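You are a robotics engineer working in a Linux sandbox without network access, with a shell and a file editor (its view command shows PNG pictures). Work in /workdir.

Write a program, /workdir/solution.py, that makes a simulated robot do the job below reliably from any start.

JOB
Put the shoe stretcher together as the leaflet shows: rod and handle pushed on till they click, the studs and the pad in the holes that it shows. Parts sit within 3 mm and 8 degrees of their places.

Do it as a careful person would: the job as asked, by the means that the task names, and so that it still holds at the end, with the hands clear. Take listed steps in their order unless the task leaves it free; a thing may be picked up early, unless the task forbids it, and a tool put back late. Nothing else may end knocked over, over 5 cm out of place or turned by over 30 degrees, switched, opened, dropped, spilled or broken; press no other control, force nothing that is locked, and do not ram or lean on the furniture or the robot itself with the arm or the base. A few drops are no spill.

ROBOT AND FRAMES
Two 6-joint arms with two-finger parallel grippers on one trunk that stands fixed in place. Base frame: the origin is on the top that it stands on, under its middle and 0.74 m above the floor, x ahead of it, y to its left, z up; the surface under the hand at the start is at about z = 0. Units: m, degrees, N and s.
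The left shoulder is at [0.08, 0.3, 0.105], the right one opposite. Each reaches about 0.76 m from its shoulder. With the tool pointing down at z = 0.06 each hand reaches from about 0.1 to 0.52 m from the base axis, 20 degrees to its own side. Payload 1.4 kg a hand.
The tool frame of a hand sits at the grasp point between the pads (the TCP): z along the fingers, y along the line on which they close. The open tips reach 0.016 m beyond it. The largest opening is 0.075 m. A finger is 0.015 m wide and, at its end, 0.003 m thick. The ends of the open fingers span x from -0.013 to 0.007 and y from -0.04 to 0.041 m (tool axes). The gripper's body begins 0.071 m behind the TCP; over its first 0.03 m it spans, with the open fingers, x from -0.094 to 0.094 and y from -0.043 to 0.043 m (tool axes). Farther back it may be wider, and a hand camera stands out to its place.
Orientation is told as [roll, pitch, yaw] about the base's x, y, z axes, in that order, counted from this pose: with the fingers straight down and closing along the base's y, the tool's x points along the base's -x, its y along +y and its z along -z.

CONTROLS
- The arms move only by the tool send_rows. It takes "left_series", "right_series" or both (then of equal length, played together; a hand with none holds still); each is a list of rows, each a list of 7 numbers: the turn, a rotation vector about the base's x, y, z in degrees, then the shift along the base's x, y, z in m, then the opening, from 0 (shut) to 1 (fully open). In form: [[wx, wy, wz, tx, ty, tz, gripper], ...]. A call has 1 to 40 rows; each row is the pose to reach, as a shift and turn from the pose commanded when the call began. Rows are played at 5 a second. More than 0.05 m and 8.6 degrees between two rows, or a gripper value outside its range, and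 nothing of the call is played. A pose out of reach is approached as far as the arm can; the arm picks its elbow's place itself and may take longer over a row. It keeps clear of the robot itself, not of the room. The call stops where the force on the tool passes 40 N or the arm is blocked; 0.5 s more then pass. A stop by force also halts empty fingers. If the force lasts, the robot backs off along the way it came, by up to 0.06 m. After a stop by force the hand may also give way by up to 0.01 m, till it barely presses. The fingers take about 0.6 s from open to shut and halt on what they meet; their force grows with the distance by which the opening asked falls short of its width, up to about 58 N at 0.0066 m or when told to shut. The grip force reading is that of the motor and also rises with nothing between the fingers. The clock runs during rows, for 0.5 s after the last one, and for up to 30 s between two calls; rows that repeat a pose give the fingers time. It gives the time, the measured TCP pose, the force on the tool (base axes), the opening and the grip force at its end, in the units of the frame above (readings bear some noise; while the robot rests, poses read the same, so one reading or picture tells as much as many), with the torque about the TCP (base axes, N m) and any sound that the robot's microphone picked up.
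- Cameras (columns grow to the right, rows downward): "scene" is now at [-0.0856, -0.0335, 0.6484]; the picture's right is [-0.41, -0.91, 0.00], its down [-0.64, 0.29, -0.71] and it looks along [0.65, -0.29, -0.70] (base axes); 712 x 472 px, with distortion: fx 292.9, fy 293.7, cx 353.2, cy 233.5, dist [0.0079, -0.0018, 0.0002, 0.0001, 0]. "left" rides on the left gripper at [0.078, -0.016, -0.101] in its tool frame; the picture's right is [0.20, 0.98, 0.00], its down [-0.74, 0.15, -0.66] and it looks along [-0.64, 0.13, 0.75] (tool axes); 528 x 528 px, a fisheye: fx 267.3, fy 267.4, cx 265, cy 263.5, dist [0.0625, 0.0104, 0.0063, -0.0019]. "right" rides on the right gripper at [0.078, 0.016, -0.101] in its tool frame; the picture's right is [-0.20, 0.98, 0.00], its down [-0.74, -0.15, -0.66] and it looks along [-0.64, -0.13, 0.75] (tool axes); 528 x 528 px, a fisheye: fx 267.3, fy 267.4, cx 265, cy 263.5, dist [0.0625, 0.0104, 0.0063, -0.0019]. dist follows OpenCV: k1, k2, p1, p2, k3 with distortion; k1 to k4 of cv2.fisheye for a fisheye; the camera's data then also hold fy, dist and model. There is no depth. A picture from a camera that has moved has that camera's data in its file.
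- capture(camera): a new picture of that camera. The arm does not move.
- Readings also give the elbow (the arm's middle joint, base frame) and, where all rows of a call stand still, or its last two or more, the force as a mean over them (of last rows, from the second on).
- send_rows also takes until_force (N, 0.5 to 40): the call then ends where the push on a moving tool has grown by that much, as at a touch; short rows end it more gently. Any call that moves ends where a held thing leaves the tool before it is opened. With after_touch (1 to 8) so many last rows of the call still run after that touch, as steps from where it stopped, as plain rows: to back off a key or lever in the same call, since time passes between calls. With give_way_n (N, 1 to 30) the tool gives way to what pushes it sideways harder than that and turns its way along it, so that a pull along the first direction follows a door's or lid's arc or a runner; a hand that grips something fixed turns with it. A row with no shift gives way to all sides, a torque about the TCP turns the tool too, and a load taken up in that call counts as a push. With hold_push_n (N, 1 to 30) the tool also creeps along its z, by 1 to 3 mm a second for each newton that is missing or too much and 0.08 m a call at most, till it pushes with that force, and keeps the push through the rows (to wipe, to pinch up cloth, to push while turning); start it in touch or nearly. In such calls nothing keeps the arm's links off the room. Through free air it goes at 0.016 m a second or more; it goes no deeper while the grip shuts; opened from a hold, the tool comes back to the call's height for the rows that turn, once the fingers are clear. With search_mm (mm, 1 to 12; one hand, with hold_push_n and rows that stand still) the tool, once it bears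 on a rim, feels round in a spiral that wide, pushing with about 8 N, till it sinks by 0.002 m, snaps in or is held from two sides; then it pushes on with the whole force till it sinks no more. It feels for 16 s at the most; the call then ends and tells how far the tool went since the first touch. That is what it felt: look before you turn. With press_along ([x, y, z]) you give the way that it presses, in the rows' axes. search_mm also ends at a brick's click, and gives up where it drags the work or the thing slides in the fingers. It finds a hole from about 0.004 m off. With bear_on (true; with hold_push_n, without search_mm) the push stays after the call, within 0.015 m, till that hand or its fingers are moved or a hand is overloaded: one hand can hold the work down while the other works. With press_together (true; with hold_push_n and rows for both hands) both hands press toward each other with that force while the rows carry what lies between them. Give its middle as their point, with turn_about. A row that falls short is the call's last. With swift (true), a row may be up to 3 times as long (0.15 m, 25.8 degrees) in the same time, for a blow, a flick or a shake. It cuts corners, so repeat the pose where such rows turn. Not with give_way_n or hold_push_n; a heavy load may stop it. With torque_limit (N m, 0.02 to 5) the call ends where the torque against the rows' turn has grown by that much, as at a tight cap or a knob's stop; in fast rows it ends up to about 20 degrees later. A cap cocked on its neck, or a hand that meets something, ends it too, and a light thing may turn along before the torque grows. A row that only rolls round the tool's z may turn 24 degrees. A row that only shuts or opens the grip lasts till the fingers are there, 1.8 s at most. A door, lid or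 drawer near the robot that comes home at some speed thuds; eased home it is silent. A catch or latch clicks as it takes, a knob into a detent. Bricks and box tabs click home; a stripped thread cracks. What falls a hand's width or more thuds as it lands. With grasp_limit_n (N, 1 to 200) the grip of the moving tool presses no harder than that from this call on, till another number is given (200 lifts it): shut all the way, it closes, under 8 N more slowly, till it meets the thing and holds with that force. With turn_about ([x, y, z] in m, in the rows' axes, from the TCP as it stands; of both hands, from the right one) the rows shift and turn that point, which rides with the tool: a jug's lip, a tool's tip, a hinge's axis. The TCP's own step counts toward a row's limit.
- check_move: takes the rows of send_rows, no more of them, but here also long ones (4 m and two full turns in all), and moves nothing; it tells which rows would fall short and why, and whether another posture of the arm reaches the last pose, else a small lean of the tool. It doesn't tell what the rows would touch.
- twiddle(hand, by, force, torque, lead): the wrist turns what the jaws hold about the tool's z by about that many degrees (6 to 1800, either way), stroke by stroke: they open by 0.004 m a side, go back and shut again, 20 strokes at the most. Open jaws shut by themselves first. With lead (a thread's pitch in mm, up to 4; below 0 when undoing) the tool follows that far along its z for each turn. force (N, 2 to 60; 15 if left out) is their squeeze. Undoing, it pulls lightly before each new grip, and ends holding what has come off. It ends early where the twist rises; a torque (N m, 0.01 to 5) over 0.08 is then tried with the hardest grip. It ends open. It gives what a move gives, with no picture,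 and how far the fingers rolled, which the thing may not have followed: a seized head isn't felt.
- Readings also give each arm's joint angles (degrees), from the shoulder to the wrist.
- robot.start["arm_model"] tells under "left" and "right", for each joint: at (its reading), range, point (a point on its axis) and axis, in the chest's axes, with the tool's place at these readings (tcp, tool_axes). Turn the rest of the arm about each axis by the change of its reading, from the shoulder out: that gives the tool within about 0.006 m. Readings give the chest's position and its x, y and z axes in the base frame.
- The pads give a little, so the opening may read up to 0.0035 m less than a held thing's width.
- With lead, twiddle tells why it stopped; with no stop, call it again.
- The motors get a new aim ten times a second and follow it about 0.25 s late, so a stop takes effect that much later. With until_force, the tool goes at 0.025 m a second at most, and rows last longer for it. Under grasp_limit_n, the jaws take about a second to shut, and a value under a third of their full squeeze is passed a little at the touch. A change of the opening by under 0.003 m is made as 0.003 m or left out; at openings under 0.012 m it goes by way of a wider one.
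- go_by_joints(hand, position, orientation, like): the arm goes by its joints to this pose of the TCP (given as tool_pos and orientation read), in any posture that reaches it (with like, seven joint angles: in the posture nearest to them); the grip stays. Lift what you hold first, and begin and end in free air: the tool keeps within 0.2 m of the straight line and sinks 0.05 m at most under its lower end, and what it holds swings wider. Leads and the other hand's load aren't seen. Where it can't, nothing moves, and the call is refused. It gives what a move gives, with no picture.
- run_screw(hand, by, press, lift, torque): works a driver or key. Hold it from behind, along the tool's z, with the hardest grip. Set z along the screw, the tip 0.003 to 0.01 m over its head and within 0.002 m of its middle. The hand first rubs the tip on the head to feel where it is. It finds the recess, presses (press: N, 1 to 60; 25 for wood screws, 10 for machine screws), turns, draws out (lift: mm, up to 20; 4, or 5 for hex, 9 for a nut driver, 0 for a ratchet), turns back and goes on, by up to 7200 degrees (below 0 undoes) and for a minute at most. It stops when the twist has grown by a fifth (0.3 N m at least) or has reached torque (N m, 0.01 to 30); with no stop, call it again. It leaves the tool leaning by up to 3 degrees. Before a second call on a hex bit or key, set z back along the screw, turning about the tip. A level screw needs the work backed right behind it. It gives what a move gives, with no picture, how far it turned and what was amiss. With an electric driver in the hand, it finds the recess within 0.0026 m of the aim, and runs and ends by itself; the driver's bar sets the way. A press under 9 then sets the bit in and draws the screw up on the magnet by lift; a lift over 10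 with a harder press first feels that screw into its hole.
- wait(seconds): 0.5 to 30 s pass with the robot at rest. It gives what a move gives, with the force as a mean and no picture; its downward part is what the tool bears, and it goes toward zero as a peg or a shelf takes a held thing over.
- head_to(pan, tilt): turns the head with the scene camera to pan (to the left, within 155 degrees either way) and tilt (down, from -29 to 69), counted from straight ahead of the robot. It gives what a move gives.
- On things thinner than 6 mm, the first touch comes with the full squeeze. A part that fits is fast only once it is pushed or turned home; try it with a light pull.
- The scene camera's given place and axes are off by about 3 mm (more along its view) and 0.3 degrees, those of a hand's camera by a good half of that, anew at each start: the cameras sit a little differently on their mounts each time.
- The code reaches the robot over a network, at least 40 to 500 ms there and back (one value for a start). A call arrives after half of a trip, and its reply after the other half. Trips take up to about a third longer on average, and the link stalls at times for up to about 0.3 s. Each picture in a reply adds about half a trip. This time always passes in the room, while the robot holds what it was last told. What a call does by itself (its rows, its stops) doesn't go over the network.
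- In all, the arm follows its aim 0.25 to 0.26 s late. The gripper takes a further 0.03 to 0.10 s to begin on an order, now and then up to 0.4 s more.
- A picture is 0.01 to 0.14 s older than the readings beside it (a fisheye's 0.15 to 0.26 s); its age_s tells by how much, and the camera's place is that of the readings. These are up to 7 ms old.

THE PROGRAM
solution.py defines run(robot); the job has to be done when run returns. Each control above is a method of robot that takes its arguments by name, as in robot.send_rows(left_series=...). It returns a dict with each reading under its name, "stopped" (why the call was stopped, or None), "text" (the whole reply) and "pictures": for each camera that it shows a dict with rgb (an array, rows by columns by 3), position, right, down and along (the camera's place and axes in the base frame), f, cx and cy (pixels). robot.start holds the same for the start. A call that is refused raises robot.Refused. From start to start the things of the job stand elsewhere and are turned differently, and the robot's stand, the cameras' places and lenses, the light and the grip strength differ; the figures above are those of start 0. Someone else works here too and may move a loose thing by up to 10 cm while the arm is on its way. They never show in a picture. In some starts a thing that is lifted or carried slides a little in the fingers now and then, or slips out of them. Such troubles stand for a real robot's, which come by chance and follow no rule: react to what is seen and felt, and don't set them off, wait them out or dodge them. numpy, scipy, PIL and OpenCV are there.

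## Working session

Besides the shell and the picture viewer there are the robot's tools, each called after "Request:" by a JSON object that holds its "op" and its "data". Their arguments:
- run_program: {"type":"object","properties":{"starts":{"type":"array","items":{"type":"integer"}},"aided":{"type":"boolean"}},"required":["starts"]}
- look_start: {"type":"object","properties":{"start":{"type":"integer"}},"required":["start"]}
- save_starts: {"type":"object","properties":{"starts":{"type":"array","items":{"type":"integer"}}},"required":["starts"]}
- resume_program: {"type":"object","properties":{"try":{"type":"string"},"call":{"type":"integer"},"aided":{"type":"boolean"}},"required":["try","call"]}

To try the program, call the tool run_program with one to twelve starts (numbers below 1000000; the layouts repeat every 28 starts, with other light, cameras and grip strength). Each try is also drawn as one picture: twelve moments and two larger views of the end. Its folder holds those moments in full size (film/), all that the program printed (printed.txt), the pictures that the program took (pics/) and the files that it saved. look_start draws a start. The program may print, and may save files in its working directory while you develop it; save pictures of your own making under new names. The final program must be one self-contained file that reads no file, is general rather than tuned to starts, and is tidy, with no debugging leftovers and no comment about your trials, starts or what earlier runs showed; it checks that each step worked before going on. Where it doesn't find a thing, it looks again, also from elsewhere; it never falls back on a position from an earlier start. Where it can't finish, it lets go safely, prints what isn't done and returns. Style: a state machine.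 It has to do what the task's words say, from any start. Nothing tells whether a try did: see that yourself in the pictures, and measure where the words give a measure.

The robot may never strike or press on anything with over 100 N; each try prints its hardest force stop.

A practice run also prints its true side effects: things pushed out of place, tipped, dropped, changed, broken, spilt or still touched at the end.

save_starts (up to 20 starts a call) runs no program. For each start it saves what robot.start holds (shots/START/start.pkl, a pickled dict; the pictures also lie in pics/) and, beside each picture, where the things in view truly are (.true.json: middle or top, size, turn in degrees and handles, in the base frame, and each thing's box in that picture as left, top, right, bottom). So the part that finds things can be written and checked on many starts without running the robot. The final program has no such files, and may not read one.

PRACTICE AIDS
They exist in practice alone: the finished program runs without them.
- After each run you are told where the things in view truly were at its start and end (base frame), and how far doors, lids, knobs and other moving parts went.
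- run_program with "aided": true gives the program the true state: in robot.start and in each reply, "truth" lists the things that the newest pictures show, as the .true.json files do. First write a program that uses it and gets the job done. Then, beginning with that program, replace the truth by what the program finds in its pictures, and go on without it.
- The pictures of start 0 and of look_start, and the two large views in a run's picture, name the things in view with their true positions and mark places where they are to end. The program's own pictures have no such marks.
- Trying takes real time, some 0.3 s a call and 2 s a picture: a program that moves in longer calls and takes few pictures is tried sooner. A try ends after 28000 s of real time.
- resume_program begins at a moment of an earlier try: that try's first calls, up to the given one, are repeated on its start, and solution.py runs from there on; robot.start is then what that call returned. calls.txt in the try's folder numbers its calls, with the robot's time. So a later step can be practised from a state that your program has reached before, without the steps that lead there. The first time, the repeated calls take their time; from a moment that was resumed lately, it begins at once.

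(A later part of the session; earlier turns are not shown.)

```bash
cd /workdir && sed -n 260,620p src/f_job.py
```

```text
        self.eyes.tumbled.add(name)
        self.home.discard(name)
        self.clicked.discard(name)

    def set_down_here(self):
        """The last resort for a held part: lowers it on to whatever is below and lets it go."""
        rig, world, name, side = self.rig, self.world, self.name, self.leg.side
        self.back_out()
        corners = np.vstack([carry(world.pose(name), solid.corners) for solid in SHAPES[name]])
        floor = floor_under(world, corners.mean(0))[2]
        with contextlib.suppress(Trouble):
            rig.glide(side, raised(world.pose(side), floor - corners[:, 2].min()), step=4 * MM)
        rig.set_opening(side, self.leg.grip.opening(0.018))
        self.lose(name)
        rig.move(side, backed_off(world.pose(side), 0.04))

    def slide_board(self, distance):
        """Squeezes the board between both hands and slides it along its length, pushing no harder than it takes."""
        rig, world = self.rig, self.world
        self.leave_toe()
        poses = plan_squeeze(world, distance)
        if poses is None:
            raise Trouble("there is no room to take hold of the board")

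        def beside(side, gap, height):
            return world.pose("board") @ shift(0, math.copysign(gap, poses[side][1, 3]), height) @ poses[side]

        for side in SIDES:
            rig.set_opening(side, 0)
            rig.travel(side, rig.joints_for(side, beside(side, 6 * MM, 0.04)))
            for height in (0.012, 0):
                self.look(side)
                rig.settle(side, beside(side, 4 * MM, height))
        first, tools = world.pose("board"), {side: beside(side, 0, 0) for side in SIDES}
        drawn, push, gone = self.drawn, 0, 0
        for _ in range(45):
            aim = shift(first[:3, 0] * (gone + np.clip(distance - gone, -0.008, 0.008)))
            aims = {side: rig.joints_for(side, aim @ tools[side]) for side in SIDES}
            rig.exert({side: lean_for(world, side, aims[side], squeezing_force(first, side, SQUEEZE, push),
                                      carry(aim @ tools[side], TIP_LENGTH * EZ)) for side in SIDES}, aims)
            step = np.mean([(world.pose(side) - tools[side])[:3, 3] @ first[:3, 0] for side in SIDES]) - gone
            world.bodies["board"].local = world.pose("board") @ shift(step, 0, 0)
            world.loosen("board", spread([0, 0, 0.1], [1, 1, 0]) * abs(step) / (2 * MM))
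            gone, self.drawn = gone + step, drawn - gone - step
            push = np.clip(push + math.copysign(1.5, distance) * (abs(step) < 4 * MM), -0.7 * SQUEEZE, 0.7 * SQUEEZE)
            if (distance - gone) * np.sign(distance) < 4 * MM:
                break
        rig.exert({side: np.zeros(6) for side in SIDES}, {side: world.joints[side] for side in SIDES})
        for side in SIDES:
            world.loosen_arm(side, 0.3)
            rig.move(side, raised(world.pose(side), 0.05))
            rig.set_opening(side, MAX_OPENING)
        for camera in ("scene", *SIDES):
            self.eyes.look(camera)
        self.drawn = drawn - carry(inverse(first), world.pose("board")[:3, 3])[0]
        if abs(drawn - self.drawn - distance) > 0.02:
            raise Trouble("the board doesn't slide")

    # -- the states

    def survey(self):
        """Finds the board with what is on it and learns how each hand's camera truly looks."""
        rig, world, eyes = self.rig, self.world, self.eyes
        picture = rig.capture("scene")
        board = find_board(world, picture)
        for pan in (-40, 0, 40, -80, 80):
            if board is None:
                rig.call("head_to", pan=pan, tilt=50)
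                picture = rig.capture("scene")
                board = find_board(world, picture)
        if board is None:
            self.problem = "the board is nowhere to be seen"
            return State.GIVE_UP
        world.place("board", None, board, spread([0, 0, 3], [10, 10, 0]))
        world.balance(picture)
        world.place("rack", "board", shift(0, -0.09, 0), 2 * SLID)
        world.place("toe", "board", shift(-0.068, 0.04, 0.024), 3 * SLID)
        for name, pose in ON_RACK.items():
            world.place(name, "rack", pose, spread(0.7, [1, 0.5, 0.4]))
        world.fit(picture, ["board", "rack", "toe"])
        eyes.lost.add("heel")
        eyes.look("scene")
        eyes.locate_leaflet()
        for side in reversed(SIDES):
            joints = plan_view(world, side, carry(world.pose("toe"), [-0.06, 0, 0]))[1]
            if joints is not None:
                rig.travel(side, joints)
                self.look(side)
                eyes.locate_leaflet()
            self.park(side)
        eyes.look("scene")
        eyes.locate_leaflet()
        self.name = next(iter(PARTS))
        return State.CHOOSE

    def choose(self):
        """Takes up the first step of the leaflet that isn't done."""
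        if self.held():
            return State.FIND if "toe" in self.eyes.lost else State.PLAN
        to_do = [name for name in PARTS if name not in self.home]
        self.name, self.leg = to_do[0] if to_do else "toe", None
        if self.eyes.lost & {"toe", "heel", self.name}:
            return State.FIND
        if any(self.distance(name) > TOO_FAR for name in to_do) and room_to_draw(self.world) > 0.02:
            return State.DRAW_BOARD
        if self.name == "handle" and self.world.bodies["handle"].parent == "rack" and self.distance("handle") > FAR - 0.01:
            if self.world.relative("rack", "board")[0, 3] > -RACK_WAY / 2:
                return State.DRAW_RACK
        return State.PLAN if to_do else State.INSPECT

    def draw_board(self):
        """Brings the board within reach."""
        self.slide_board(-room_to_draw(self.world))
        return State.CHOOSE

    def draw_rack(self):
        """Brings the handle within reach: the fingertips draw the rack a little nearer by its empty cradle."""
        rig, world = self.rig, self.world
        for side in SIDES:
            self.park(side)
        hook = plan_hook(world)
        if hook is None:
            raise Trouble("there is no room to take hold of the rack")
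        side, tool = hook
        rig.set_opening(side, 0)
        rig.travel(side, rig.joints_for(side, raised(world.pose("rack") @ tool, HOVER)))
        for height in (0.02, 0):
            self.look(side)
            rig.settle(side, raised(world.pose("rack") @ tool, height))
        start, axis = world.pose("rack") @ tool, world.pose("rack")[:3, 0]
        for way in HOOK_PLAY + RACK_WAY + np.arange(0, 0.06, 0.005):
            rig.glide(side, shift(-way * axis) @ start, step=2.5 * MM)
            gone = (start - world.pose(side))[:3, 3] @ axis - HOOK_PLAY
            if gone > RACK_WAY - 4 * MM:
                break
        world.bodies["rack"].local = world.bodies["rack"].local @ shift(-gone, 0, 0)
        world.loosen("rack", 3 * SLID)
        free = shift(HOOK_PLAY * axis) @ world.pose(side)
        rig.move(side, free, raised(free, HOVER))
        rig.set_opening(side, MAX_OPENING)
        self.look(side)
        self.view(world.pose("handle")[:3, 3])
        if world.relative("rack", "board")[0, 3] > -RACK_WAY / 2:
            raise Trouble("the rack doesn't slide")
        return State.CHOOSE

    def find(self):
        """Looks for a lost thing: where the scene camera suggests, where it was, then all round."""
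        world, eyes = self.world, self.eyes
        name = next(name for name in ("toe", "heel", self.name) if name in eyes.lost)
        places = [floor_under(world, world.pose(name)[:3, 3])] if world.is_known(name) else []
        eyes.look("scene")
        hints = eyes.patches(name, 2)
        places = [place for _, place in hints[:1]] + places + [place for _, place in hints[1:]]
        shunned = []
        if name == "toe" or self.held():
            self.leave_toe()
        for place in places + [carry(world.pose("board"), [*spot, 0]) for spot in LOOKOUTS] + places:
            if self.view(place, shunned):
                if name not in eyes.lost or eyes.search(name):
                    return State.CHOOSE
                shunned.append(world.camera_pose(eyes.picture)[:3, 3])
                if len(shunned) > 2:
                    eyes.tumbled.add(name)
        for side in SIDES:
            self.park(side)
        raise Trouble(f"the {name} is nowhere to be seen")

    def plan(self):
        world, name, held = self.world, self.name, self.held()
        engaged = self.is_engaged(name) and not held
        planner = Planner(world, name, engaged, held, self.failed[name])
        leg = planner.first_leg() or (held and planner.last_leg())
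        if leg is None:
            if held:
                self.set_down_here()
            elif self.distance(name) > FAR - 0.04 and not self.drawn and room_to_draw(world) > 0.02:
                return State.DRAW_BOARD
            self.eyes.lost.add(name)
            raise Trouble(f"the {name} is out of reach")
        self.leg, body = leg, world.bodies[name]
        if engaged:
            world.attach(name, "toe")
            body.local = PARTS[name].seat @ shift(self.off_seat(name)[0], 0, 0) @ leg.goal
        else:
            body.local = body.local @ leg.twin
        return State.MAKE_ROOM

    def make_room(self):
        """Has the other hand back the toe block if the part goes on the rod, else keep away."""
        side, other = self.leg.side, OTHER[self.leg.side]
        backs = self.leg.fork is not None and (self.held() or self.is_engaged(self.name) or self.has_room_to_take())
        if not backs or self.holder != other:
            self.park(other)
            if backs and self.held():
                self.bring_near()
            elif backs or self.holder:
                self.park(side)
        if backs:
            self.hold_toe(other, self.leg.fork)
        return State.TAKE if not self.held() else State.LINE_UP if self.leg.mounts else State.PUT_DOWN

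    def take(self):
        rig, world, name, side, grip = self.rig, self.world, self.name, self.leg.side, self.leg.grip
        engaged = self.is_engaged(name)
        rig.set_opening(side, grip.opening(0.018))
        self.approach(side, name, grip.tool, np.array([1.8, 1.8, 1.3]) * MM)
        rig.set_opening(side, 0)
        if not -3.5 * MM < world.opening[side] - grip.width < grip.excess + 1 * MM:
            raise Trouble(f"the fingers did not close on the {name}")
        rig.width[side] = grip.width
        world.attach(name, side)
        world.loosen(name, spread([4, 0.7, 4], [0.4, 2, 0.4]) * (2.5 if grip.excess else 1))
        if not grip.excess:
            world.constrain(name, side, lambda pose: np.array([carry(pose, grip.point)[1] / (0.2 * MM),
                                                               *pose[[0, 2], :3] @ grip.tool[:3, 1] / (0.5 * DEG)]))
        self.misses = rig.clicks = 0
        if engaged:
            return State.SEAT
        lifts = [raised(world.pose(side), height) for height in (0.03, 0.02)]
        lifts = [tool for tool in lifts if joint_room(world.joints_for(side, tool)).min() > JOINT_MARGIN]
        rig.move(side, lifts[0] if lifts else raised(backed_off(world.pose(side), 0.01), 0.01), step=0.008)
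        world.loosen("rack", SLID)
        world.loosen(name, spread(0.5, 0.2))
        self.look(side, name, fresh=[name])
        return State.MAKE_ROOM if self.leg.mounts else State.PLAN

    def put_down(self):
        """Sets the part on the mat, to take it anew."""
        rig, world, name, side = self.rig, self.world, self.name, self.leg.side

        def goal(height):
            return raised(world.pose("board") @ self.leg.goal @ inverse(world.relative(name, side)), height)

        self.back_out()
        rig.travel(side, rig.joints_for(side, goal(LIFT), goal(0.015)))
        self.look(side)
        if not self.has_slipped():
            rig.settle(side, goal(6 * MM))
            self.look(side)
        if self.has_slipped():
            return State.PLAN
        rig.glide(side, goal(-1.5 * MM))
        rig.set_opening(side, self.leg.grip.opening(0.018))
        world.place(name, "board", shift(*(world.relative(name, "board") - self.leg.goal)[:2, 3], 0) @ self.leg.goal, LYING)
        rig.move(side, backed_off(world.pose(side), HOVER))
        self.look(side)
        return State.CHOOSE

    def line_up(self):
        """Brings the part's mouth before the place where it goes on, by sight."""
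        rig, name, side, part = self.rig, self.name, self.leg.side, PARTS[self.name]
        aside = TRIES[self.misses] + [0, part.above]
        self.bring_near()
        rig.settle(side, self.goal(part.entry + 0.012, aside))
        if self.misses % 3 == 1 and self.leg.fork is not None:
            self.look_from_aside()
        self.brace()
        self.look_at_work()
        if self.is_engaged(name):
            raise Trouble(f"the {name} doesn't come off again")
        for tolerance in np.array([0.8, 1.0, 1.3, 2, 3]) * MM:
            if self.has_slipped():
                return State.PLAN
            rig.settle(side, self.goal(part.entry + BEFORE_MOUTH, aside))
            self.look_at_work()
            if np.linalg.norm(self.off_seat(name)[1:] - aside) < tolerance:
                return State.ENGAGE
        raise Trouble(f"something keeps the {name} from being lined up")

    def engage(self):
        """Feels for the mouth: the part gets some millimetres on only where it fits."""
        rig, name, side, part = self.rig, self.name, self.leg.side, PARTS[self.name]
        for way in (STRAIGHT_ON, ROUND_AND_ON):
            rig.glide(side, *[self.goal(part.entry - point[0], TRIES[self.misses] + point[1:]) for point in way], step=2 * MM)
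            self.look_at_work(touching=True)
            if self.is_engaged(name):
                self.world.loosen(name, spread(0, np.linalg.norm(self.off_seat(name)[1:]) / MM / 2))
                self.world.constrain(name, "toe", lambda pose: carry(inverse(part.seat), pose[:3, 3])[1:] / (1 * MM))
                return State.SEAT
        self.misses = (self.misses + 1) % len(TRIES)
        if not self.misses:
            raise Trouble(f"the {name} doesn't go on")
        return State.LINE_UP

    def seat(self):
        """Slides the part along to its seat and pushes it home."""
        rig, name, side, part = self.rig, self.name, self.leg.side, PARTS[self.name]
        left = self.off_seat(name)[0]
        self.brace()
        for distance in np.linspace(left, 0, 1 + math.ceil(max(left - 3 * MM, 0) / 0.045))[1:]:
            rig.glide(side, self.goal(distance), step=2.5 * MM)
            self.look_at_work(touching=True)
            if self.off_seat(name)[0] > distance + 0.02:
                return State.LINE_UP
        self.push(side, part)
        self.look_at_work(touching=True)
        return State.LET_GO

    def let_go(self):
        world, name, part = self.world, self.name, PARTS[self.name]
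        self.rig.relax()
        left = 0 if self.has_clicked() else max(self.off_seat(name)[0], 0)
        play = np.abs(part.seat[:3, 0]) * (0 if self.has_clicked() else 3) + 0.2
        world.place(name, "toe", part.seat @ shift(left, 0, 0) @ self.leg.goal, spread([2, 0.2, 0.2], play))
        self.withdraw(self.leg.side, self.leg.grip.opening(0.008))
        world.loosen("toe", SLID)
        if name == "handle" and self.holder:
            self.nudge_toe(4 * MM)  # the heel block lags on the mat, which closes the gaps on the rod
        return State.CHECK

    def check(self):
        """A part that clicks is home once it has clicked, any other if it is seen at its seat."""
        name, part = self.name, PARTS[self.name]
        self.look(self.leg.side)
        if not self.has_clicked():
            if "toe" in self.eyes.lost:
                raise Trouble("the toe block is not where it was")
            if self.eyes.matches[name].refutes():
                self.lose(name)
                raise Trouble(f"the {name} is not on its seat")
            if part.clicks or self.off_seat(name)[0] > (NEARLY_HOME if part.on_rod else HOME):
                raise Trouble(f"the {name} has not gone home")
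        self.home.add(name)
        return State.CHOOSE

    def recover(self):
        """After a setback: goes on with a part that is still held, else gets the hands clear."""
        rig, world, name = self.rig, self.world, self.name
        if self.leg and (self.held() or not self.eyes.lost & {name, "toe"}):
            self.failed[name].append((self.leg.side, self.leg.grip))
        if rig.dropper():
            rig.width[rig.dropper()] = 0.0
            self.lose(name)
        rig.relax()
        empty = [side for side in SIDES if not world.load(side)]
        for side in empty:
            if side != self.holder:
                if rig.asked_opening[side] == 0:
                    rig.set_opening(side, min(world.opening[side] + 0.016, MAX_OPENING))
                if Obstacles(world, side).gap(world.joints[side], world.opening[side], 0.01) < 0.01:
                    with contextlib.suppress(Trouble):
                        rig.move(side, backed_off(world.pose(side), 0.03))
        if self.held() and np.linalg.norm(self.off_seat(name)) < PARTS[name].entry + 0.02:
            with contextlib.suppress(Trouble):
                self.look_at_work(touching=True)
            if self.has_clicked():
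                return State.LET_GO
            if self.is_engaged(name) and "toe" not in self.eyes.lost:
                return State.SEAT if self.setbacks[name] % 2 and name not in self.eyes.lost else State.LET_GO
        if isinstance(self.problem, Crowding):
            self.crowded.add(name)
            for side in 2 * empty:  # one hand may have to go before the other can
                with contextlib.suppress(Trouble):
                    self.park(side)
        return State.CHOOSE if name else State.SURVEY

    def inspect(self):
        """Looks once more at the parts that no click holds; one that has left its hole is taken up again."""
        world, loose = self.world, {name for name, part in PARTS.items() if not part.on_rod}
        for name in loose:
```

```bash
cd /workdir && cat src/e2_eyes.py; ls runs/035_start31857/pics | head -5; head -12 runs/035_start31857/calls.txt
```

```text
# ---------------------------------------------------------------- looking

REACHES = (40, 24, 14, 8, 4, 2.5, 2.5)
SLID = spread([0, 0, 1], [1, 1, 0])  # a thing on a level top may shift and turn a little
PUSHED = spread([0, 0, 8], [10, 10, 0])
SLIPPED = spread([3, 8, 3], [4, 0.5, 4])  # in the fingers
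LYING = spread([0.7, 0.7, 6], [3, 3, 0.3])
LEAFLET_TURNS = np.arange(-14, 15, 2) * DEG
LEAFLET_PLACES = box(np.arange(-0.1, 0.101, 0.008), np.arange(0.266, 0.37, 0.005), (-MAT_HEIGHT,))


class Eyes:
    """Takes pictures and keeps the world model true to them.

    lost: things that are not where they were. tumbled: those that may have another side up.
    """

    def __init__(self, rig):
        self.rig, self.world = rig, rig.world
        self.lost, self.tumbled = set(), set(PARTS) - {"heel"}
        self.picture, self.matches = None, {}
        self.leaflet_scores = -np.add.outer((LEAFLET_TURNS / (4 * DEG)) ** 2,
                                            (((LEAFLET_PLACES - [0, 0.29, 0]) / [0.03, 0.015, 1]) ** 2).sum(1))

    def fit(self, fresh=(), start=None):
        """Fits all known things. A load is fitted only while `fresh`: it shows the same in every picture."""
        world, camera = self.world, self.picture.camera
        names = [body.name for body in world.known() if body.name != "leaflet"]
        passive = [member for name in self.lost if world.is_known(name) for member in world.family(name)]
        if camera in SIDES:
            passive += [name for name in world.load(camera) if name not in fresh]
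            names += [camera] * (self.rig.asked_opening[camera] > 0 and not self.rig.lean[camera].any())
        return world.fit(self.picture, names, REACHES, passive, start)

    def total(self, matches, name):
        return sum((matches[member] for member in self.world.family(name)), Match())

    def scenery(self, matches):
        """How well a picture is matched at all: by the board alone, or with the things on it."""
        return max(matches["board"], self.total(matches, "board"), key=lambda match: (match.confirms(), match.share))

    def look(self, camera, fresh=()):
        """Corrects the model by a new picture; tells whether the picture could be matched."""
        world = self.world
        self.picture = self.rig.capture(camera)
        prior = world.snapshot()
        self.matches = self.fit(fresh)
        if self.scenery(self.matches).share < 0.75:
            self.try_other_starts(prior, fresh)
        if not self.scenery(self.matches).confirms():
            world.restore(prior)
            self.matches = {name: Match() for name in self.matches}
            return False
        for name in ("toe", "rack", *PARTS):
            if world.is_known(name) and world.bodies[name].parent != "toe":
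                prior = self.follow(name, prior, fresh)
        return True

    def try_other_starts(self, prior, fresh):
        """A camera's place may be too far off for the search for edges to take hold at once."""
        world = self.world
        best = world.snapshot()
        for _ in range(10):
            world.restore(prior)
            start = self.rig.dice.multivariate_normal(np.zeros(len(world.cov)), world.cov, check_valid="ignore")
            matches = self.fit(fresh, start)
            if sum(matches.values(), Match()).agreed > sum(self.matches.values(), Match()).agreed:
                self.matches, best = matches, world.snapshot()
                if self.scenery(matches).share > 0.85:
                    break
        world.restore(best)

    def follow(self, name, prior, fresh):
        """Tries whether a thing that matches badly has moved a little, else counts it lost. Gives the prior to go on with."""
        world, match = self.world, self.total(self.matches, name)
        held = world.root(name) in SIDES
        if name not in self.lost and match.telling >= 15 and match.share < (0.9 if held else 0.7):
            best = world.snapshot()
            world.restore(prior)
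            world.loosen(name, SLIPPED if held else PUSHED)
            loosened = world.snapshot()
            matches = self.fit((*fresh, name))
            trial = self.total(matches, name)
            if trial.confirms() and trial.agreed > 1.15 * match.agreed + 5:
                self.matches, match, prior = matches, trial, loosened
            else:
                world.restore(best)
        large = name == "toe" or (held and PARTS[name].on_rod)
        if name != "rack" and match.refutes(45 if large else 15, 0.25 if held else 0.4):
            self.lost.add(name)
        elif match.confirms() and match.share > 0.8:
            self.lost.discard(name)
        return prior

    def locate_leaflet(self):
        """Puts the leaflet where, beside the board, it fits this picture and the earlier ones best."""
        world, board = self.world, self.world.pose("board")
        attitudes = [turn((heading(board[:3, 0]) + angle) * EZ) for angle in LEAFLET_TURNS]
        places, free = carry(board, LEAFLET_PLACES), open_view(world, self.picture, ["leaflet"])
        self.leaflet_scores += score_poses(world, self.picture, free, "leaflet", attitudes, places, 0.006)
        row, column = np.unravel_index(self.leaflet_scores.argmax(), self.leaflet_scores.shape)
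        world.place("leaflet", None, shift(places[column]) @ attitudes[row], spread(0, 0))

    def patches(self, name, count=3):
        """The places where the last picture may show a thing, likeliest first."""
        free = open_view(self.world, self.picture, (name, *self.lost))
        return likely_places(self.world, self.picture, free, SHAPES[name][PARTS[name].key if name in PARTS else 0], count)

    def search(self, name):
        """Searches the last picture for a thing that lies on a level top; tells whether it was found for sure."""
        world, solid = self.world, SHAPES[name][0]
        rests = [lying(name, np.eye(4), half) for half in (0, 1)] if name == "toe" else PARTS[name].rests
        rests = rests if name in (*self.tumbled, "toe") else rests[:1]
        free = open_view(world, self.picture, (name, *self.lost))
        turns = np.arange(0, 2 * math.pi, np.clip(solid.thickness / solid.radius / 4, 3 * DEG, 15 * DEG))
        attitudes, poses = [turn(angle * EZ) @ rest for rest in rests for angle in turns], []
        for _, place in self.patches(name):
            radius, best = 0.012 + 0.6 * solid.thickness, []
            for _ in range(3):  # from low down a patch tells its distance badly
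                places = grid(place, radius, 0.002 + solid.thickness / 50)
                scores = score_poses(world, self.picture, free, name, attitudes, places, 0.003)
                centre, place = place, places[scores.max(0).argmax()]
                if np.linalg.norm(place - centre) < 0.7 * radius:
                    break
            for row in np.argsort(-scores.max(1)):
                pose = shift(places[scores[row].argmax()]) @ attitudes[row]
                if len(best) < (4 if poses else 10) and all(unlike(name, pose, other) for other in best):
                    best.append(pose)
            poses += best
        guesses = [("board", inverse(world.pose("board")) @ pose, LYING if name in PARTS else 2 * SLID,
                    1 if is_usual(name, pose) else 0.7) for pose in poses]
        guesses += [("toe", pose, spread(3, 1.5), 1) for pose in part_way_on(name)]
        guesses += [("rack", ON_RACK[name], spread(3, 4 * np.abs(ON_RACK[name][0, :3]) + 1.5), 1.3)] if name in ON_RACK else []
        prior, trials = world.snapshot(), []
        for parent, local, leeway, weight in guesses:
            world.place(name, parent, local, leeway)
            match = world.fit(self.picture, [name], REACHES[2:])[name]
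            corners = carry(inverse(world.camera_pose(self.picture)) @ world.pose(name), solid.corners)
            if self.picture.shows(self.picture.pixels(corners)).mean() > 0.8:
                trials.append(((2 * match.agreed - match.telling) * weight, match, world.pose(name), world.snapshot()))
            world.restore(prior)
        if not trials:
            return False
        score, match, pose, state = max(trials, key=lambda trial: trial[0])
        rivals = [trial[0] for trial in trials if unlike(name, pose, trial[2])]
        if name in ("toe", "heel") and match.telling < 45:
            return False
        if not match.confirms() or match.share < 0.7 or score < 1.15 * max(rivals, default=0):
            return False
        world.restore(state)
        self.lost.discard(name)
        return True


def part_way_on(name):
    """The poses, in the toe block's frame, of a part on its way to its seat; the rod may hang in the hole's mouth."""
    part = PARTS.get(name)
    poses = [part.seat @ shift(left, 0, 0) for left in np.arange(0, part.entry, 7 * MM)] if part else []
    return poses + [shift(-3 * MM, 0, 0) @ turn(8 * DEG * EY)] * (name == "rod")


def is_usual(name, pose):
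    """Whether a thing has the side up that it usually has."""
    return name not in PARTS or (pose @ inverse(PARTS[name].rests[0]))[2, 2] > 0.9


def unlike(name, pose, other):
    """Whether two poses of a thing differ by more than a fit can make up for."""
    key = SHAPES[name][0].centre
    if np.linalg.norm(carry(pose, key) - carry(other, key)) > 0.012:
        return True
    if name == "spacer":
        return abs(pose[:3, 0] @ other[:3, 0]) < math.cos(25 * DEG)
    askew = angle_between(pose[:3, 0], other[:3, 0]) > 25 * DEG
    return askew or (name == "heel" and angle_between(pose[:3, 2], other[:3, 2]) > 25 * DEG)
000_left.json
000_left.png
000_right.json
000_right.png
000_scene.json
1 0.2 s capture
2 1.1 s capture
3 8.8 s send_rows
4 8.9 s capture
5 24.7 s send_rows
6 29.9 s send_rows
7 38.1 s send_rows
8 42.9 s send_rows
9 43.0 s capture
10 53.1 s send_rows
11 57.2 s send_rows
12 57.4 s capture
```

```bash
cd /workdir && cat dev/ck.py; ls dev | tr '\n' ' '; echo; sed -n 620,700p src/f_job.py; ls shots | tr '\n' ' '; ls shots/0 shots/0/pics; grep -n "find_board" dev/*.py | head
```

```text
exec(open('/workdir/dev/load.py').read())
exec(open('/workdir/dev/hooks.py').read())
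class Dummy:
    start={};Refused=Exception
def job_at(run,name):
    f=sorted(glob.glob(rundir(run)+'/ck%s*.pkl'%name))[-1]
    return restored(Dummy(),f)
CONF.py CONF_push.py CONF_std.py F.json F_new.json G.json G_new.json L.sh S.sh ba.py ba2.py baf.py blame.py build.py ck.py common.py e1.py e2.py e3.py e4.py e5.py ed.py hooks.py load.py m.py probe.pkl t1.py t10.py t11.py t12.py t13.py t14.py t15.py t16.py t17.py t18.py t19.py t2.py t20.py t21.py t22.py t23.py t24.py t25.py t26.py t3.py t30.py t31.py t32.py t33.py t34.py t35.py t36.py t37.py t38.py t39.py t4.py t40.py t41.py t42.py t43.py t44.py t45.py t46.py t47.py t5.py t50.py t51.py t52.py t53.py t54.py t55.py t56.py t57.py t58.py t59.py t6.py t60.py t61.py t62.py t63.py t64.py t65.py t66.py t67.py t68.py t69.py t7.py t70.py t71.py t72.py t73.py t74.py t75.py t76.py t77.py t8.py t80.py t81.py t82.py t83.py t9.py vis0.py x1.py x2.py x3.py x4.py x5.py x6.py xl.py xlib.py 
        for name in loose:
            world.loosen(name, spread(0, 2 * EZ))
        seen, missed, shunned = set(), collections.Counter(), []
        for _ in range(4):
            if seen != loose and self.view(carry(world.pose("toe"), [-0.08, 0, 0]), shunned):
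                shunned.append(world.camera_pose(self.eyes.picture)[:3, 3])
                seen |= {name for name in loose if self.eyes.matches[name].confirms()}
                missed.update(name for name in loose if self.eyes.matches[name].refutes())
        for name in loose - seen:
            if missed[name] > 1:
                self.lose(name)
        self.home -= {name for name in seen if self.off_seat(name)[0] > HOME}
        if len(self.home) < len(PARTS):
            raise Trouble("a part has left its seat")
        return State.RETURN_BOARD

    def return_board(self):
        """Slides the board back to where it was."""
        if abs(self.drawn) > 0.02:
            self.slide_board(self.drawn)
        return State.FINISH

    def finish(self):
        for side in SIDES:
            self.park(side)
        print("The shoe stretcher is put together.")
        return State.DONE

    def give_up(self):
        """Sets down what is held, puts the board back and clears the hands, as far as that goes."""
        def set_down():
            self.rig.relax()
            if self.held() and self.is_engaged(self.name):
                self.let_go()
            elif self.held():
                self.leg = Planner(self.world, self.name, held=self.held()).last_leg() or self.leg
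                if not self.leg.mounts:
                    self.put_down()

        def let_go_anyway():
            if self.held():
                self.set_down_here()

        if self.name:
            for action in (set_down, let_go_anyway, self.return_board, *[functools.partial(self.park, side) for side in SIDES]):
                with contextlib.suppress(Trouble, ValueError):
                    action()
        missing = [name for name in PARTS if name not in self.home] or ["clearing up"]
        print(f"Not done: {', '.join(missing)} ({self.problem}).")
        return State.DONE


def run(robot):
    Job(robot).run()
0 1 10 11 12 13 14 15 16 17 18 19 2 20 21 22 23 24 25 26 27 3 4 5 6 7 8 9 shots/0:
pics
start.pkl

shots/0/pics:
000_left.json
000_left.png
000_left.true.json
000_right.json
000_right.png
000_right.true.json
000_scene.json
000_scene.png
000_scene.true.json
dev/t15.py:5:  P=find_board(w,pic);b=get(t,'board')
```

View /workdir/runs/035_start31857/pics/000_scene.png

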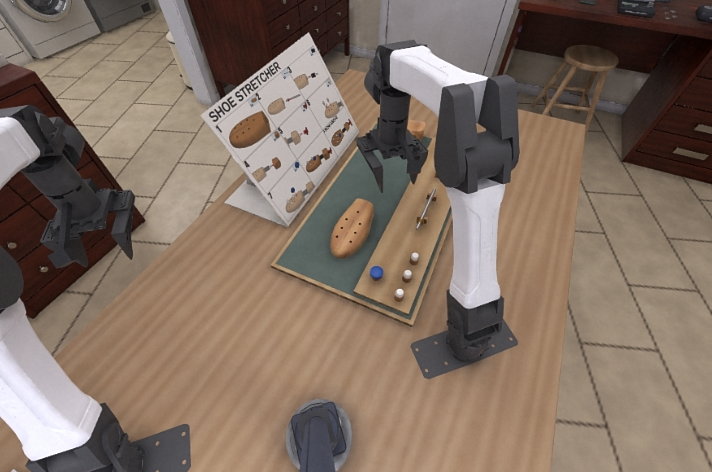

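Request:
{"op": "save_starts", "data": {"starts": [31857,100021,100049,100077,100105,100133,100161,100009,100037,100065,100026,100054,100082,100110,100138,100166,100194,100222,100250,100278]}}

```text
shots/31857: start.pkl, pics/000_scene.true.json, pics/000_right.true.json, pics/000_left.true.json
shots/100021: start.pkl, pics/000_scene.true.json, pics/000_right.true.json, pics/000_left.true.json
shots/100049: start.pkl, pics/000_scene.true.json, pics/000_right.true.json, pics/000_left.true.json
shots/100077: start.pkl, pics/000_scene.true.json, pics/000_right.true.json, pics/000_left.true.json
shots/100105: start.pkl, pics/000_scene.true.json, pics/000_right.true.json, pics/000_left.true.json
shots/100133: start.pkl, pics/000_scene.true.json, pics/000_right.true.json, pics/000_left.true.json
shots/100161: start.pkl, pics/000_scene.true.json, pics/000_right.true.json, pics/000_left.true.json
shots/100009: start.pkl, pics/000_scene.true.json, pics/000_right.true.json, pics/000_left.true.json
shots/100037: start.pkl, pics/000_scene.true.json, pics/000_right.true.json, pics/000_left.true.json
shots/100065: start.pkl, pics/000_scene.true.json, pics/000_right.true.json, pics/000_left.true.json
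shots/100026: start.pkl, pics/000_scene.true.json, pics/000_right.true.json, pics/000_left.true.json
shots/100054: start.pkl, pics/000_scene.true.json, pics/000_right.true.json, pics/000_left.true.json
shots/100082: start.pkl, pics/000_scene.true.json, pics/000_right.true.json, pics/000_left.true.json
shots/100110: start.pkl, pics/000_scene.true.json, pics/000_right.true.json, pics/000_left.true.json
shots/100138: start.pkl, pics/000_scene.true.json, pics/000_right.true.json, pics/000_left.true.json
shots/100166: start.pkl, pics/000_scene.true.json, pics/000_right.true.json, pics/000_left.true.json
shots/100194: start.pkl, pics/000_scene.true.json, pics/000_right.true.json, pics/000_left.true.json
shots/100222: start.pkl, pics/000_scene.true.json, pics/000_right.true.json, pics/000_left.true.json
shots/100250: start.pkl, pics/000_scene.true.json, pics/000_right.true.json, pics/000_left.true.json
shots/100278: start.pkl, pics/000_scene.true.json, pics/000_right.true.json, pics/000_left.true.json
```

```bash
cd /workdir && cat dev/t15.py; cat dev/load.py; grep -n "def \|^class " src/c_vision.py src/d_motion.py
```

```text
exec(open('dev/load.py').read())
ims=[]
for s in range(28):
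  d,t=load_start(s);w=World(d);pic=Picture('scene',d['pictures']['scene']);t0=time.time()
  P=find_board(w,pic);b=get(t,'board')
  def err(P,b,off=(0,0,0)):return np.r_[(carry(P,off)[:2]-b['centre'][:2])*1e3,(heading(P[:3,0])/DEG-b['yaw']+180)%360-180]
  if P is None:print(s,'none');continue
  w.place('board',None,P,[0,0,3*DEG,.01,.01,0]);w.balance(pic)
  flat=[.1*DEG,.1*DEG,2*DEG,3*MM,3*MM,.1*MM]
  w.place('rack','board',shift(0,-.09,0),flat);w.place('toe','board',shift(-.068,.04,.024),flat)
  r=w.fit(pic,['board','rack','toe']);B=w.pose('board');t1=time.time()
  R=rank_poses(w,pic,'leaflet',[turn(EZ*(heading(B[:3,0])+a*DEG)) for a in range(-20,21,3)],grid(carry(B,[0,.3,-.009]),.15,.008),.012)
  w.place('leaflet',None,R[0][1],[0,0,2*DEG,.006,.006,0]);r2=w.fit(pic,['leaflet']);t2=time.time()
  H=rank_poses(w,pic,'heel',[turn(EZ*a*DEG)@shift(-.0275,0,.024) for a in range(0,360,15)],grid(carry(B,[.2,.06,0]),.13,.004),.004)
  print(s,'board',err(P,b),err(B,b),'%.2f'%r['board'][0],'leaf %.0f'%R[0][0],err(w.pose('leaflet'),get(t,'leaflet')),'%.2f/%d'%r2['leaflet'],'heel %.0f'%H[0][0],err(H[0][1],get(t,'heel'),(.0275,0,0)),'t %.1f %.1f %.1f'%(t1-t0,t2-t1,time.time()-t2))
  w.place('heel',None,H[0][1],flat)
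  ims.append(lab(overlay(w,pic,k=1,show=()),s))
mont(ims[:12],3)
import sys,glob,pickle,json,time,os
sys.path.insert(0,'/workdir/dev')
for _f in ['/workdir/src/%s.py'%f for f in ['a_geometry','b_shapes','b2_parts','b3_parts','c_vision','c2_search','d_motion','e_plan','e2_eyes','f_job']]: os.path.exists(_f) and exec(compile(open(_f).read(),_f,'exec'))
from common import pk,bgr,mont,lab,crop,get,rundir
from common import load as load_start
np.set_printoptions(suppress=True,linewidth=200,precision=2)
def overlay(w,pic,names=None,k=2,show=('rack',)):
    im=cv2.resize(np.ascontiguousarray(pic.raw[...,::-1].astype(np.uint8)),None,fx=k,fy=k,interpolation=cv2.INTER_CUBIC)
    cam=w.camera_pose(pic)
    for o in w.outlines(pic,names or [b.name for b in w.known()]+['left','right']):
        off,sure=w.measure(pic,o,np.zeros((len(o.points),len(w.cov))),2.5)
        for p,a,s in zip(pic.pixels(carry(inverse(cam),o.points)),off,sure):
            cv2.circle(im,tuple(int(round(v*k+(k-1)/2)) for v in p),1 if k>1 else 0,(0,255,0) if s>0 and abs(a)<1 else (0,255,255) if s>0 else (255,128,0) if s<0 else (0,0,255),-1)
    for n,so,P in w.placed_solids(pic.camera):
        if so.colour is None and n in show:
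            for p in pic.pixels(carry(inverse(cam)@P,so.outline(carry(inverse(P),cam[:3,3]),.008)[0])):cv2.circle(im,tuple(int(round(v*k+(k-1)/2)) for v in p),0,(255,0,255),-1)
    return im[::-1,::-1] if pic.fisheye else im

def seed(w,truth):
    b=get(truth,'board');w.place('board',None,shift(*b['centre'][:2],.009)@turn(EZ*b['yaw']*DEG),[0,0,.5*DEG,3*MM,3*MM,0])
    flat=[.1*DEG,.1*DEG,1*DEG,1*MM,1*MM,.1*MM]
    w.place('rack','board',shift(0,-.09,0),flat);w.place('toe','board',shift(-.069,.0405,.024),flat)
    h=get(truth,'heel');w.place('heel',None,shift(*h['centre'][:2],.033)@turn(EZ*h['yaw']*DEG)@shift(-.0275,0,0),[0]*6);w.attach('heel','board');w.place('heel','board',w.bodies['heel'].local,np.array(flat)*[1,1,2,2,2,1])
    s=[.5*DEG]*3+[1*MM,1*MM,.5*MM]
    w.place('rod','rack',shift(-.0865,-.009,.024),s);w.place('spacer','rack',shift(.115,-.009,.026),s);w.place('handle','rack',shift(.222,.015,.025),s)
    for i,u in enumerate((-.26,-.212,-.164)):w.place('stud%d'%(i+1),'rack',shift(u,-.03,.0235)@UP,s)
    w.place('pad','rack',shift(-.235,.03,.0235)@UP,s)
src/c_vision.py:7:def ramp(values, zero, one):
src/c_vision.py:11:def sample(image, pixels):
src/c_vision.py:17:class Picture:
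src/c_vision.py:20:    def __init__(self, camera, data):
src/c_vision.py:31:    def balance(self, mat_colour, saturation=1.0):
src/c_vision.py:37:    def _distort(self, t):
src/c_vision.py:41:    def pixels(self, points):
src/c_vision.py:48:    def rays(self, pixels):
src/c_vision.py:56:    def shows(self, pixels, border=4):
src/c_vision.py:60:    def mask(self, colour):
src/c_vision.py:66:    def _judge(self, colour, red, blue, light):
src/c_vision.py:98:    def find_edges(self, pixels, normals, reach, colour):
src/c_vision.py:131:class Body:
src/c_vision.py:134:    def __init__(self, name, states):
src/c_vision.py:140:class Outline:
src/c_vision.py:143:    def __init__(self, body, solid, points, normals):
src/c_vision.py:147:class Match:
src/c_vision.py:150:    def __init__(self, agreed=0, telling=0, shown=0):
src/c_vision.py:154:    def __add__(self, other):
src/c_vision.py:157:    def confirms(self):
src/c_vision.py:160:    def refutes(self, least=15, share=0.4):
src/c_vision.py:164:class World:
src/c_vision.py:179:    def __init__(self, start):
src/c_vision.py:199:    def learn_mount(self, picture):
src/c_vision.py:206:    def take_readings(self, reply):
src/c_vision.py:213:    def loosen_arm(self, side, keep):
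src/c_vision.py:220:    def true_chain(self, side, q):
src/c_vision.py:224:    def hand_at(self, side, q):
src/c_vision.py:230:    def rough_joints(self, side, tools):
src/c_vision.py:236:    def joints_for(self, side, tool):
src/c_vision.py:243:    def pose(self, name):
src/c_vision.py:250:    def relative(self, name, to):
src/c_vision.py:253:    def twists(self, name):
src/c_vision.py:267:    def camera_pose(self, picture):
src/c_vision.py:272:    def hand_camera(self, side):
src/c_vision.py:275:    def camera_twists(self, picture):
src/c_vision.py:286:    def snapshot(self):
src/c_vision.py:289:    def restore(self, snapshot):
src/c_vision.py:294:    def _step(self, step):
src/c_vision.py:299:    def root(self, name):
src/c_vision.py:305:    def family(self, name):
src/c_vision.py:309:    def load(self, side):
src/c_vision.py:313:    def known(self):
src/c_vision.py:316:    def is_known(self, name):
src/c_vision.py:322:    def place(self, name, parent, local, spread):
src/c_vision.py:330:    def loosen(self, name, spread):
src/c_vision.py:334:    def attach(self, name, parent):
src/c_vision.py:341:    def constrain(self, name, reference, misfit):
src/c_vision.py:351:    def _steps(self, name, reference):
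src/c_vision.py:358:    def placed_solids(self, camera=None):
src/c_vision.py:373:    def hidden(points, eye, solids, owner=None, own_solid=None):
src/c_vision.py:390:    def outlines(self, picture, names):
src/c_vision.py:407:    def colours_on(self, picture, name, xs, ys, z):
src/c_vision.py:415:    def balance(self, picture):
src/c_vision.py:429:    def measure(self, picture, outline, slopes, reach):
src/c_vision.py:440:    def fit(self, picture, names, reaches=(24, 14, 8, 4, 2.5, 2.5), passive=(), start=None):
src/d_motion.py:17:class Trouble(Exception):
src/d_motion.py:21:class Crowding(Trouble):
src/d_motion.py:25:class Obstacles:
src/d_motion.py:28:    def __init__(self, world, side, ignore=(), extra=(), berth=1):
src/d_motion.py:42:    def solids_gap(self, solids, enough):
src/d_motion.py:57:    def gap(self, q, opening, enough=TRAVEL_GAP):
src/d_motion.py:66:def wrist_out(side, q):
src/d_motion.py:71:def is_sound(side, q):
src/d_motion.py:76:def dense(side, corners, length=ROW_LENGTH, angle=ROW_TURN):
src/d_motion.py:87:def find_route(obstacles, start, goal, opening, room, dice):
src/d_motion.py:93:    def is_free(corners):
src/d_motion.py:102:    def raised(q, angle):
src/d_motion.py:126:def lean_for(world, side, q, force, point):
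src/d_motion.py:131:def bearable(q, lean):
src/d_motion.py:135:def arms_gap(commands):
src/d_motion.py:147:class Rig:
src/d_motion.py:154:    def __init__(self, robot):
src/d_motion.py:165:    def call(self, control, **arguments):
src/d_motion.py:175:    def dropper(self):
src/d_motion.py:179:    def rows(self, side, commands):
src/d_motion.py:185:    def send(self, commands):
src/d_motion.py:211:    def fall_short(self, commands, reports):
src/d_motion.py:220:    def play(self, side, path):
src/d_motion.py:226:    def set_opening(self, side, opening):
src/d_motion.py:230:    def exert(self, leans, aims=()):
src/d_motion.py:238:    def relax(self, sides=SIDES):
src/d_motion.py:245:    def joints_for(self, side, *tools):
src/d_motion.py:253:    def travel(self, side, goal):
src/d_motion.py:264:    def line(self, side, tools, step):
src/d_motion.py:273:    def move(self, side, *tools, step=0.012):
src/d_motion.py:277:    def settle(self, side, tool, strength=1.0):
src/d_motion.py:286:    def glide(self, side, *tools, step=1.5 * MM, strength=0.8):
src/d_motion.py:292:    def capture(self, camera):
```

Request:
{"op": "save_starts", "data": {"starts": [110000,110001,110002,110003,110004,110005,110006,110007,110008,110009,110010,110011,110012,110013,110014,110015,110016,110017,110018,110019]}}

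```text
shots/110000: start.pkl, pics/000_scene.true.json, pics/000_right.true.json, pics/000_left.true.json
shots/110001: start.pkl, pics/000_scene.true.json, pics/000_right.true.json, pics/000_left.true.json
shots/110002: start.pkl, pics/000_scene.true.json, pics/000_right.true.json, pics/000_left.true.json
shots/110003: start.pkl, pics/000_scene.true.json, pics/000_right.true.json, pics/000_left.true.json
shots/110004: start.pkl, pics/000_scene.true.json, pics/000_right.true.json, pics/000_left.true.json
shots/110005: start.pkl, pics/000_scene.true.json, pics/000_right.true.json, pics/000_left.true.json
shots/110006: start.pkl, pics/000_scene.true.json, pics/000_right.true.json, pics/000_left.true.json
shots/110007: start.pkl, pics/000_scene.true.json, pics/000_right.true.json, pics/000_left.true.json
shots/110008: start.pkl, pics/000_scene.true.json, pics/000_right.true.json, pics/000_left.true.json
shots/110009: start.pkl, pics/000_scene.true.json, pics/000_right.true.json, pics/000_left.true.json
shots/110010: start.pkl, pics/000_scene.true.json, pics/000_right.true.json, pics/000_left.true.json
shots/110011: start.pkl, pics/000_scene.true.json, pics/000_right.true.json, pics/000_left.true.json
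shots/110012: start.pkl, pics/000_scene.true.json, pics/000_right.true.json, pics/000_left.true.json
shots/110013: start.pkl, pics/000_scene.true.json, pics/000_right.true.json, pics/000_left.true.json
shots/110014: start.pkl, pics/000_scene.true.json, pics/000_right.true.json, pics/000_left.true.json
shots/110015: start.pkl, pics/000_scene.true.json, pics/000_right.true.json, pics/000_left.true.json
shots/110016: start.pkl, pics/000_scene.true.json, pics/000_right.true.json, pics/000_left.true.json
shots/110017: start.pkl, pics/000_scene.true.json, pics/000_right.true.json, pics/000_left.true.json
shots/110018: start.pkl, pics/000_scene.true.json, pics/000_right.true.json, pics/000_left.true.json
shots/110019: start.pkl, pics/000_scene.true.json, pics/000_right.true.json, pics/000_left.true.json
```

Request:
{"op": "save_starts", "data": {"starts": [110020,110021,110022,110023,110024,110025,110026,110027,110028,110029,110030,110031,110032,110033,110034,110035,110036,110037,110038,110039]}}

```text
shots/110020: start.pkl, pics/000_scene.true.json, pics/000_right.true.json, pics/000_left.true.json
shots/110021: start.pkl, pics/000_scene.true.json, pics/000_right.true.json, pics/000_left.true.json
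shots/110022: start.pkl, pics/000_scene.true.json, pics/000_right.true.json, pics/000_left.true.json
shots/110023: start.pkl, pics/000_scene.true.json, pics/000_right.true.json, pics/000_left.true.json
shots/110024: start.pkl, pics/000_scene.true.json, pics/000_right.true.json, pics/000_left.true.json
shots/110025: start.pkl, pics/000_scene.true.json, pics/000_right.true.json, pics/000_left.true.json
shots/110026: start.pkl, pics/000_scene.true.json, pics/000_right.true.json, pics/000_left.true.json
shots/110027: start.pkl, pics/000_scene.true.json, pics/000_right.true.json, pics/000_left.true.json
shots/110028: start.pkl, pics/000_scene.true.json, pics/000_right.true.json, pics/000_left.true.json
shots/110029: start.pkl, pics/000_scene.true.json, pics/000_right.true.json, pics/000_left.true.json
shots/110030: start.pkl, pics/000_scene.true.json, pics/000_right.true.json, pics/000_left.true.json
shots/110031: start.pkl, pics/000_scene.true.json, pics/000_right.true.json, pics/000_left.true.json
shots/110032: start.pkl, pics/000_scene.true.json, pics/000_right.true.json, pics/000_left.true.json
shots/110033: start.pkl, pics/000_scene.true.json, pics/000_right.true.json, pics/000_left.true.json
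shots/110034: start.pkl, pics/000_scene.true.json, pics/000_right.true.json, pics/000_left.true.json
shots/110035: start.pkl, pics/000_scene.true.json, pics/000_right.true.json, pics/000_left.true.json
shots/110036: start.pkl, pics/000_scene.true.json, pics/000_right.true.json, pics/000_left.true.json
shots/110037: start.pkl, pics/000_scene.true.json, pics/000_right.true.json, pics/000_left.true.json
shots/110038: start.pkl, pics/000_scene.true.json, pics/000_right.true.json, pics/000_left.true.json
shots/110039: start.pkl, pics/000_scene.true.json, pics/000_right.true.json, pics/000_left.true.json
```

Request:
{"op": "save_starts", "data": {"starts": [110040,110041,110042,110043,110044,110045,110046,110047,110048,110049,110050,110051,110052,110053,110054,110055,110056,110057,110058,110059]}}

```text
shots/110040: start.pkl, pics/000_scene.true.json, pics/000_right.true.json, pics/000_left.true.json
shots/110041: start.pkl, pics/000_scene.true.json, pics/000_right.true.json, pics/000_left.true.json
shots/110042: start.pkl, pics/000_scene.true.json, pics/000_right.true.json, pics/000_left.true.json
shots/110043: start.pkl, pics/000_scene.true.json, pics/000_right.true.json, pics/000_left.true.json
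shots/110044: start.pkl, pics/000_scene.true.json, pics/000_right.true.json, pics/000_left.true.json
shots/110045: start.pkl, pics/000_scene.true.json, pics/000_right.true.json, pics/000_left.true.json
shots/110046: start.pkl, pics/000_scene.true.json, pics/000_right.true.json, pics/000_left.true.json
shots/110047: start.pkl, pics/000_scene.true.json, pics/000_right.true.json, pics/000_left.true.json
shots/110048: start.pkl, pics/000_scene.true.json, pics/000_right.true.json, pics/000_left.true.json
shots/110049: start.pkl, pics/000_scene.true.json, pics/000_right.true.json, pics/000_left.true.json
shots/110050: start.pkl, pics/000_scene.true.json, pics/000_right.true.json, pics/000_left.true.json
shots/110051: start.pkl, pics/000_scene.true.json, pics/000_right.true.json, pics/000_left.true.json
shots/110052: start.pkl, pics/000_scene.true.json, pics/000_right.true.json, pics/000_left.true.json
shots/110053: start.pkl, pics/000_scene.true.json, pics/000_right.true.json, pics/000_left.true.json
shots/110054: start.pkl, pics/000_scene.true.json, pics/000_right.true.json, pics/000_left.true.json
shots/110055: start.pkl, pics/000_scene.true.json, pics/000_right.true.json, pics/000_left.true.json
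shots/110056: start.pkl, pics/000_scene.true.json, pics/000_right.true.json, pics/000_left.true.json
shots/110057: start.pkl, pics/000_scene.true.json, pics/000_right.true.json, pics/000_left.true.json
shots/110058: start.pkl, pics/000_scene.true.json, pics/000_right.true.json, pics/000_left.true.json
shots/110059: start.pkl, pics/000_scene.true.json, pics/000_right.true.json, pics/000_left.true.json
```

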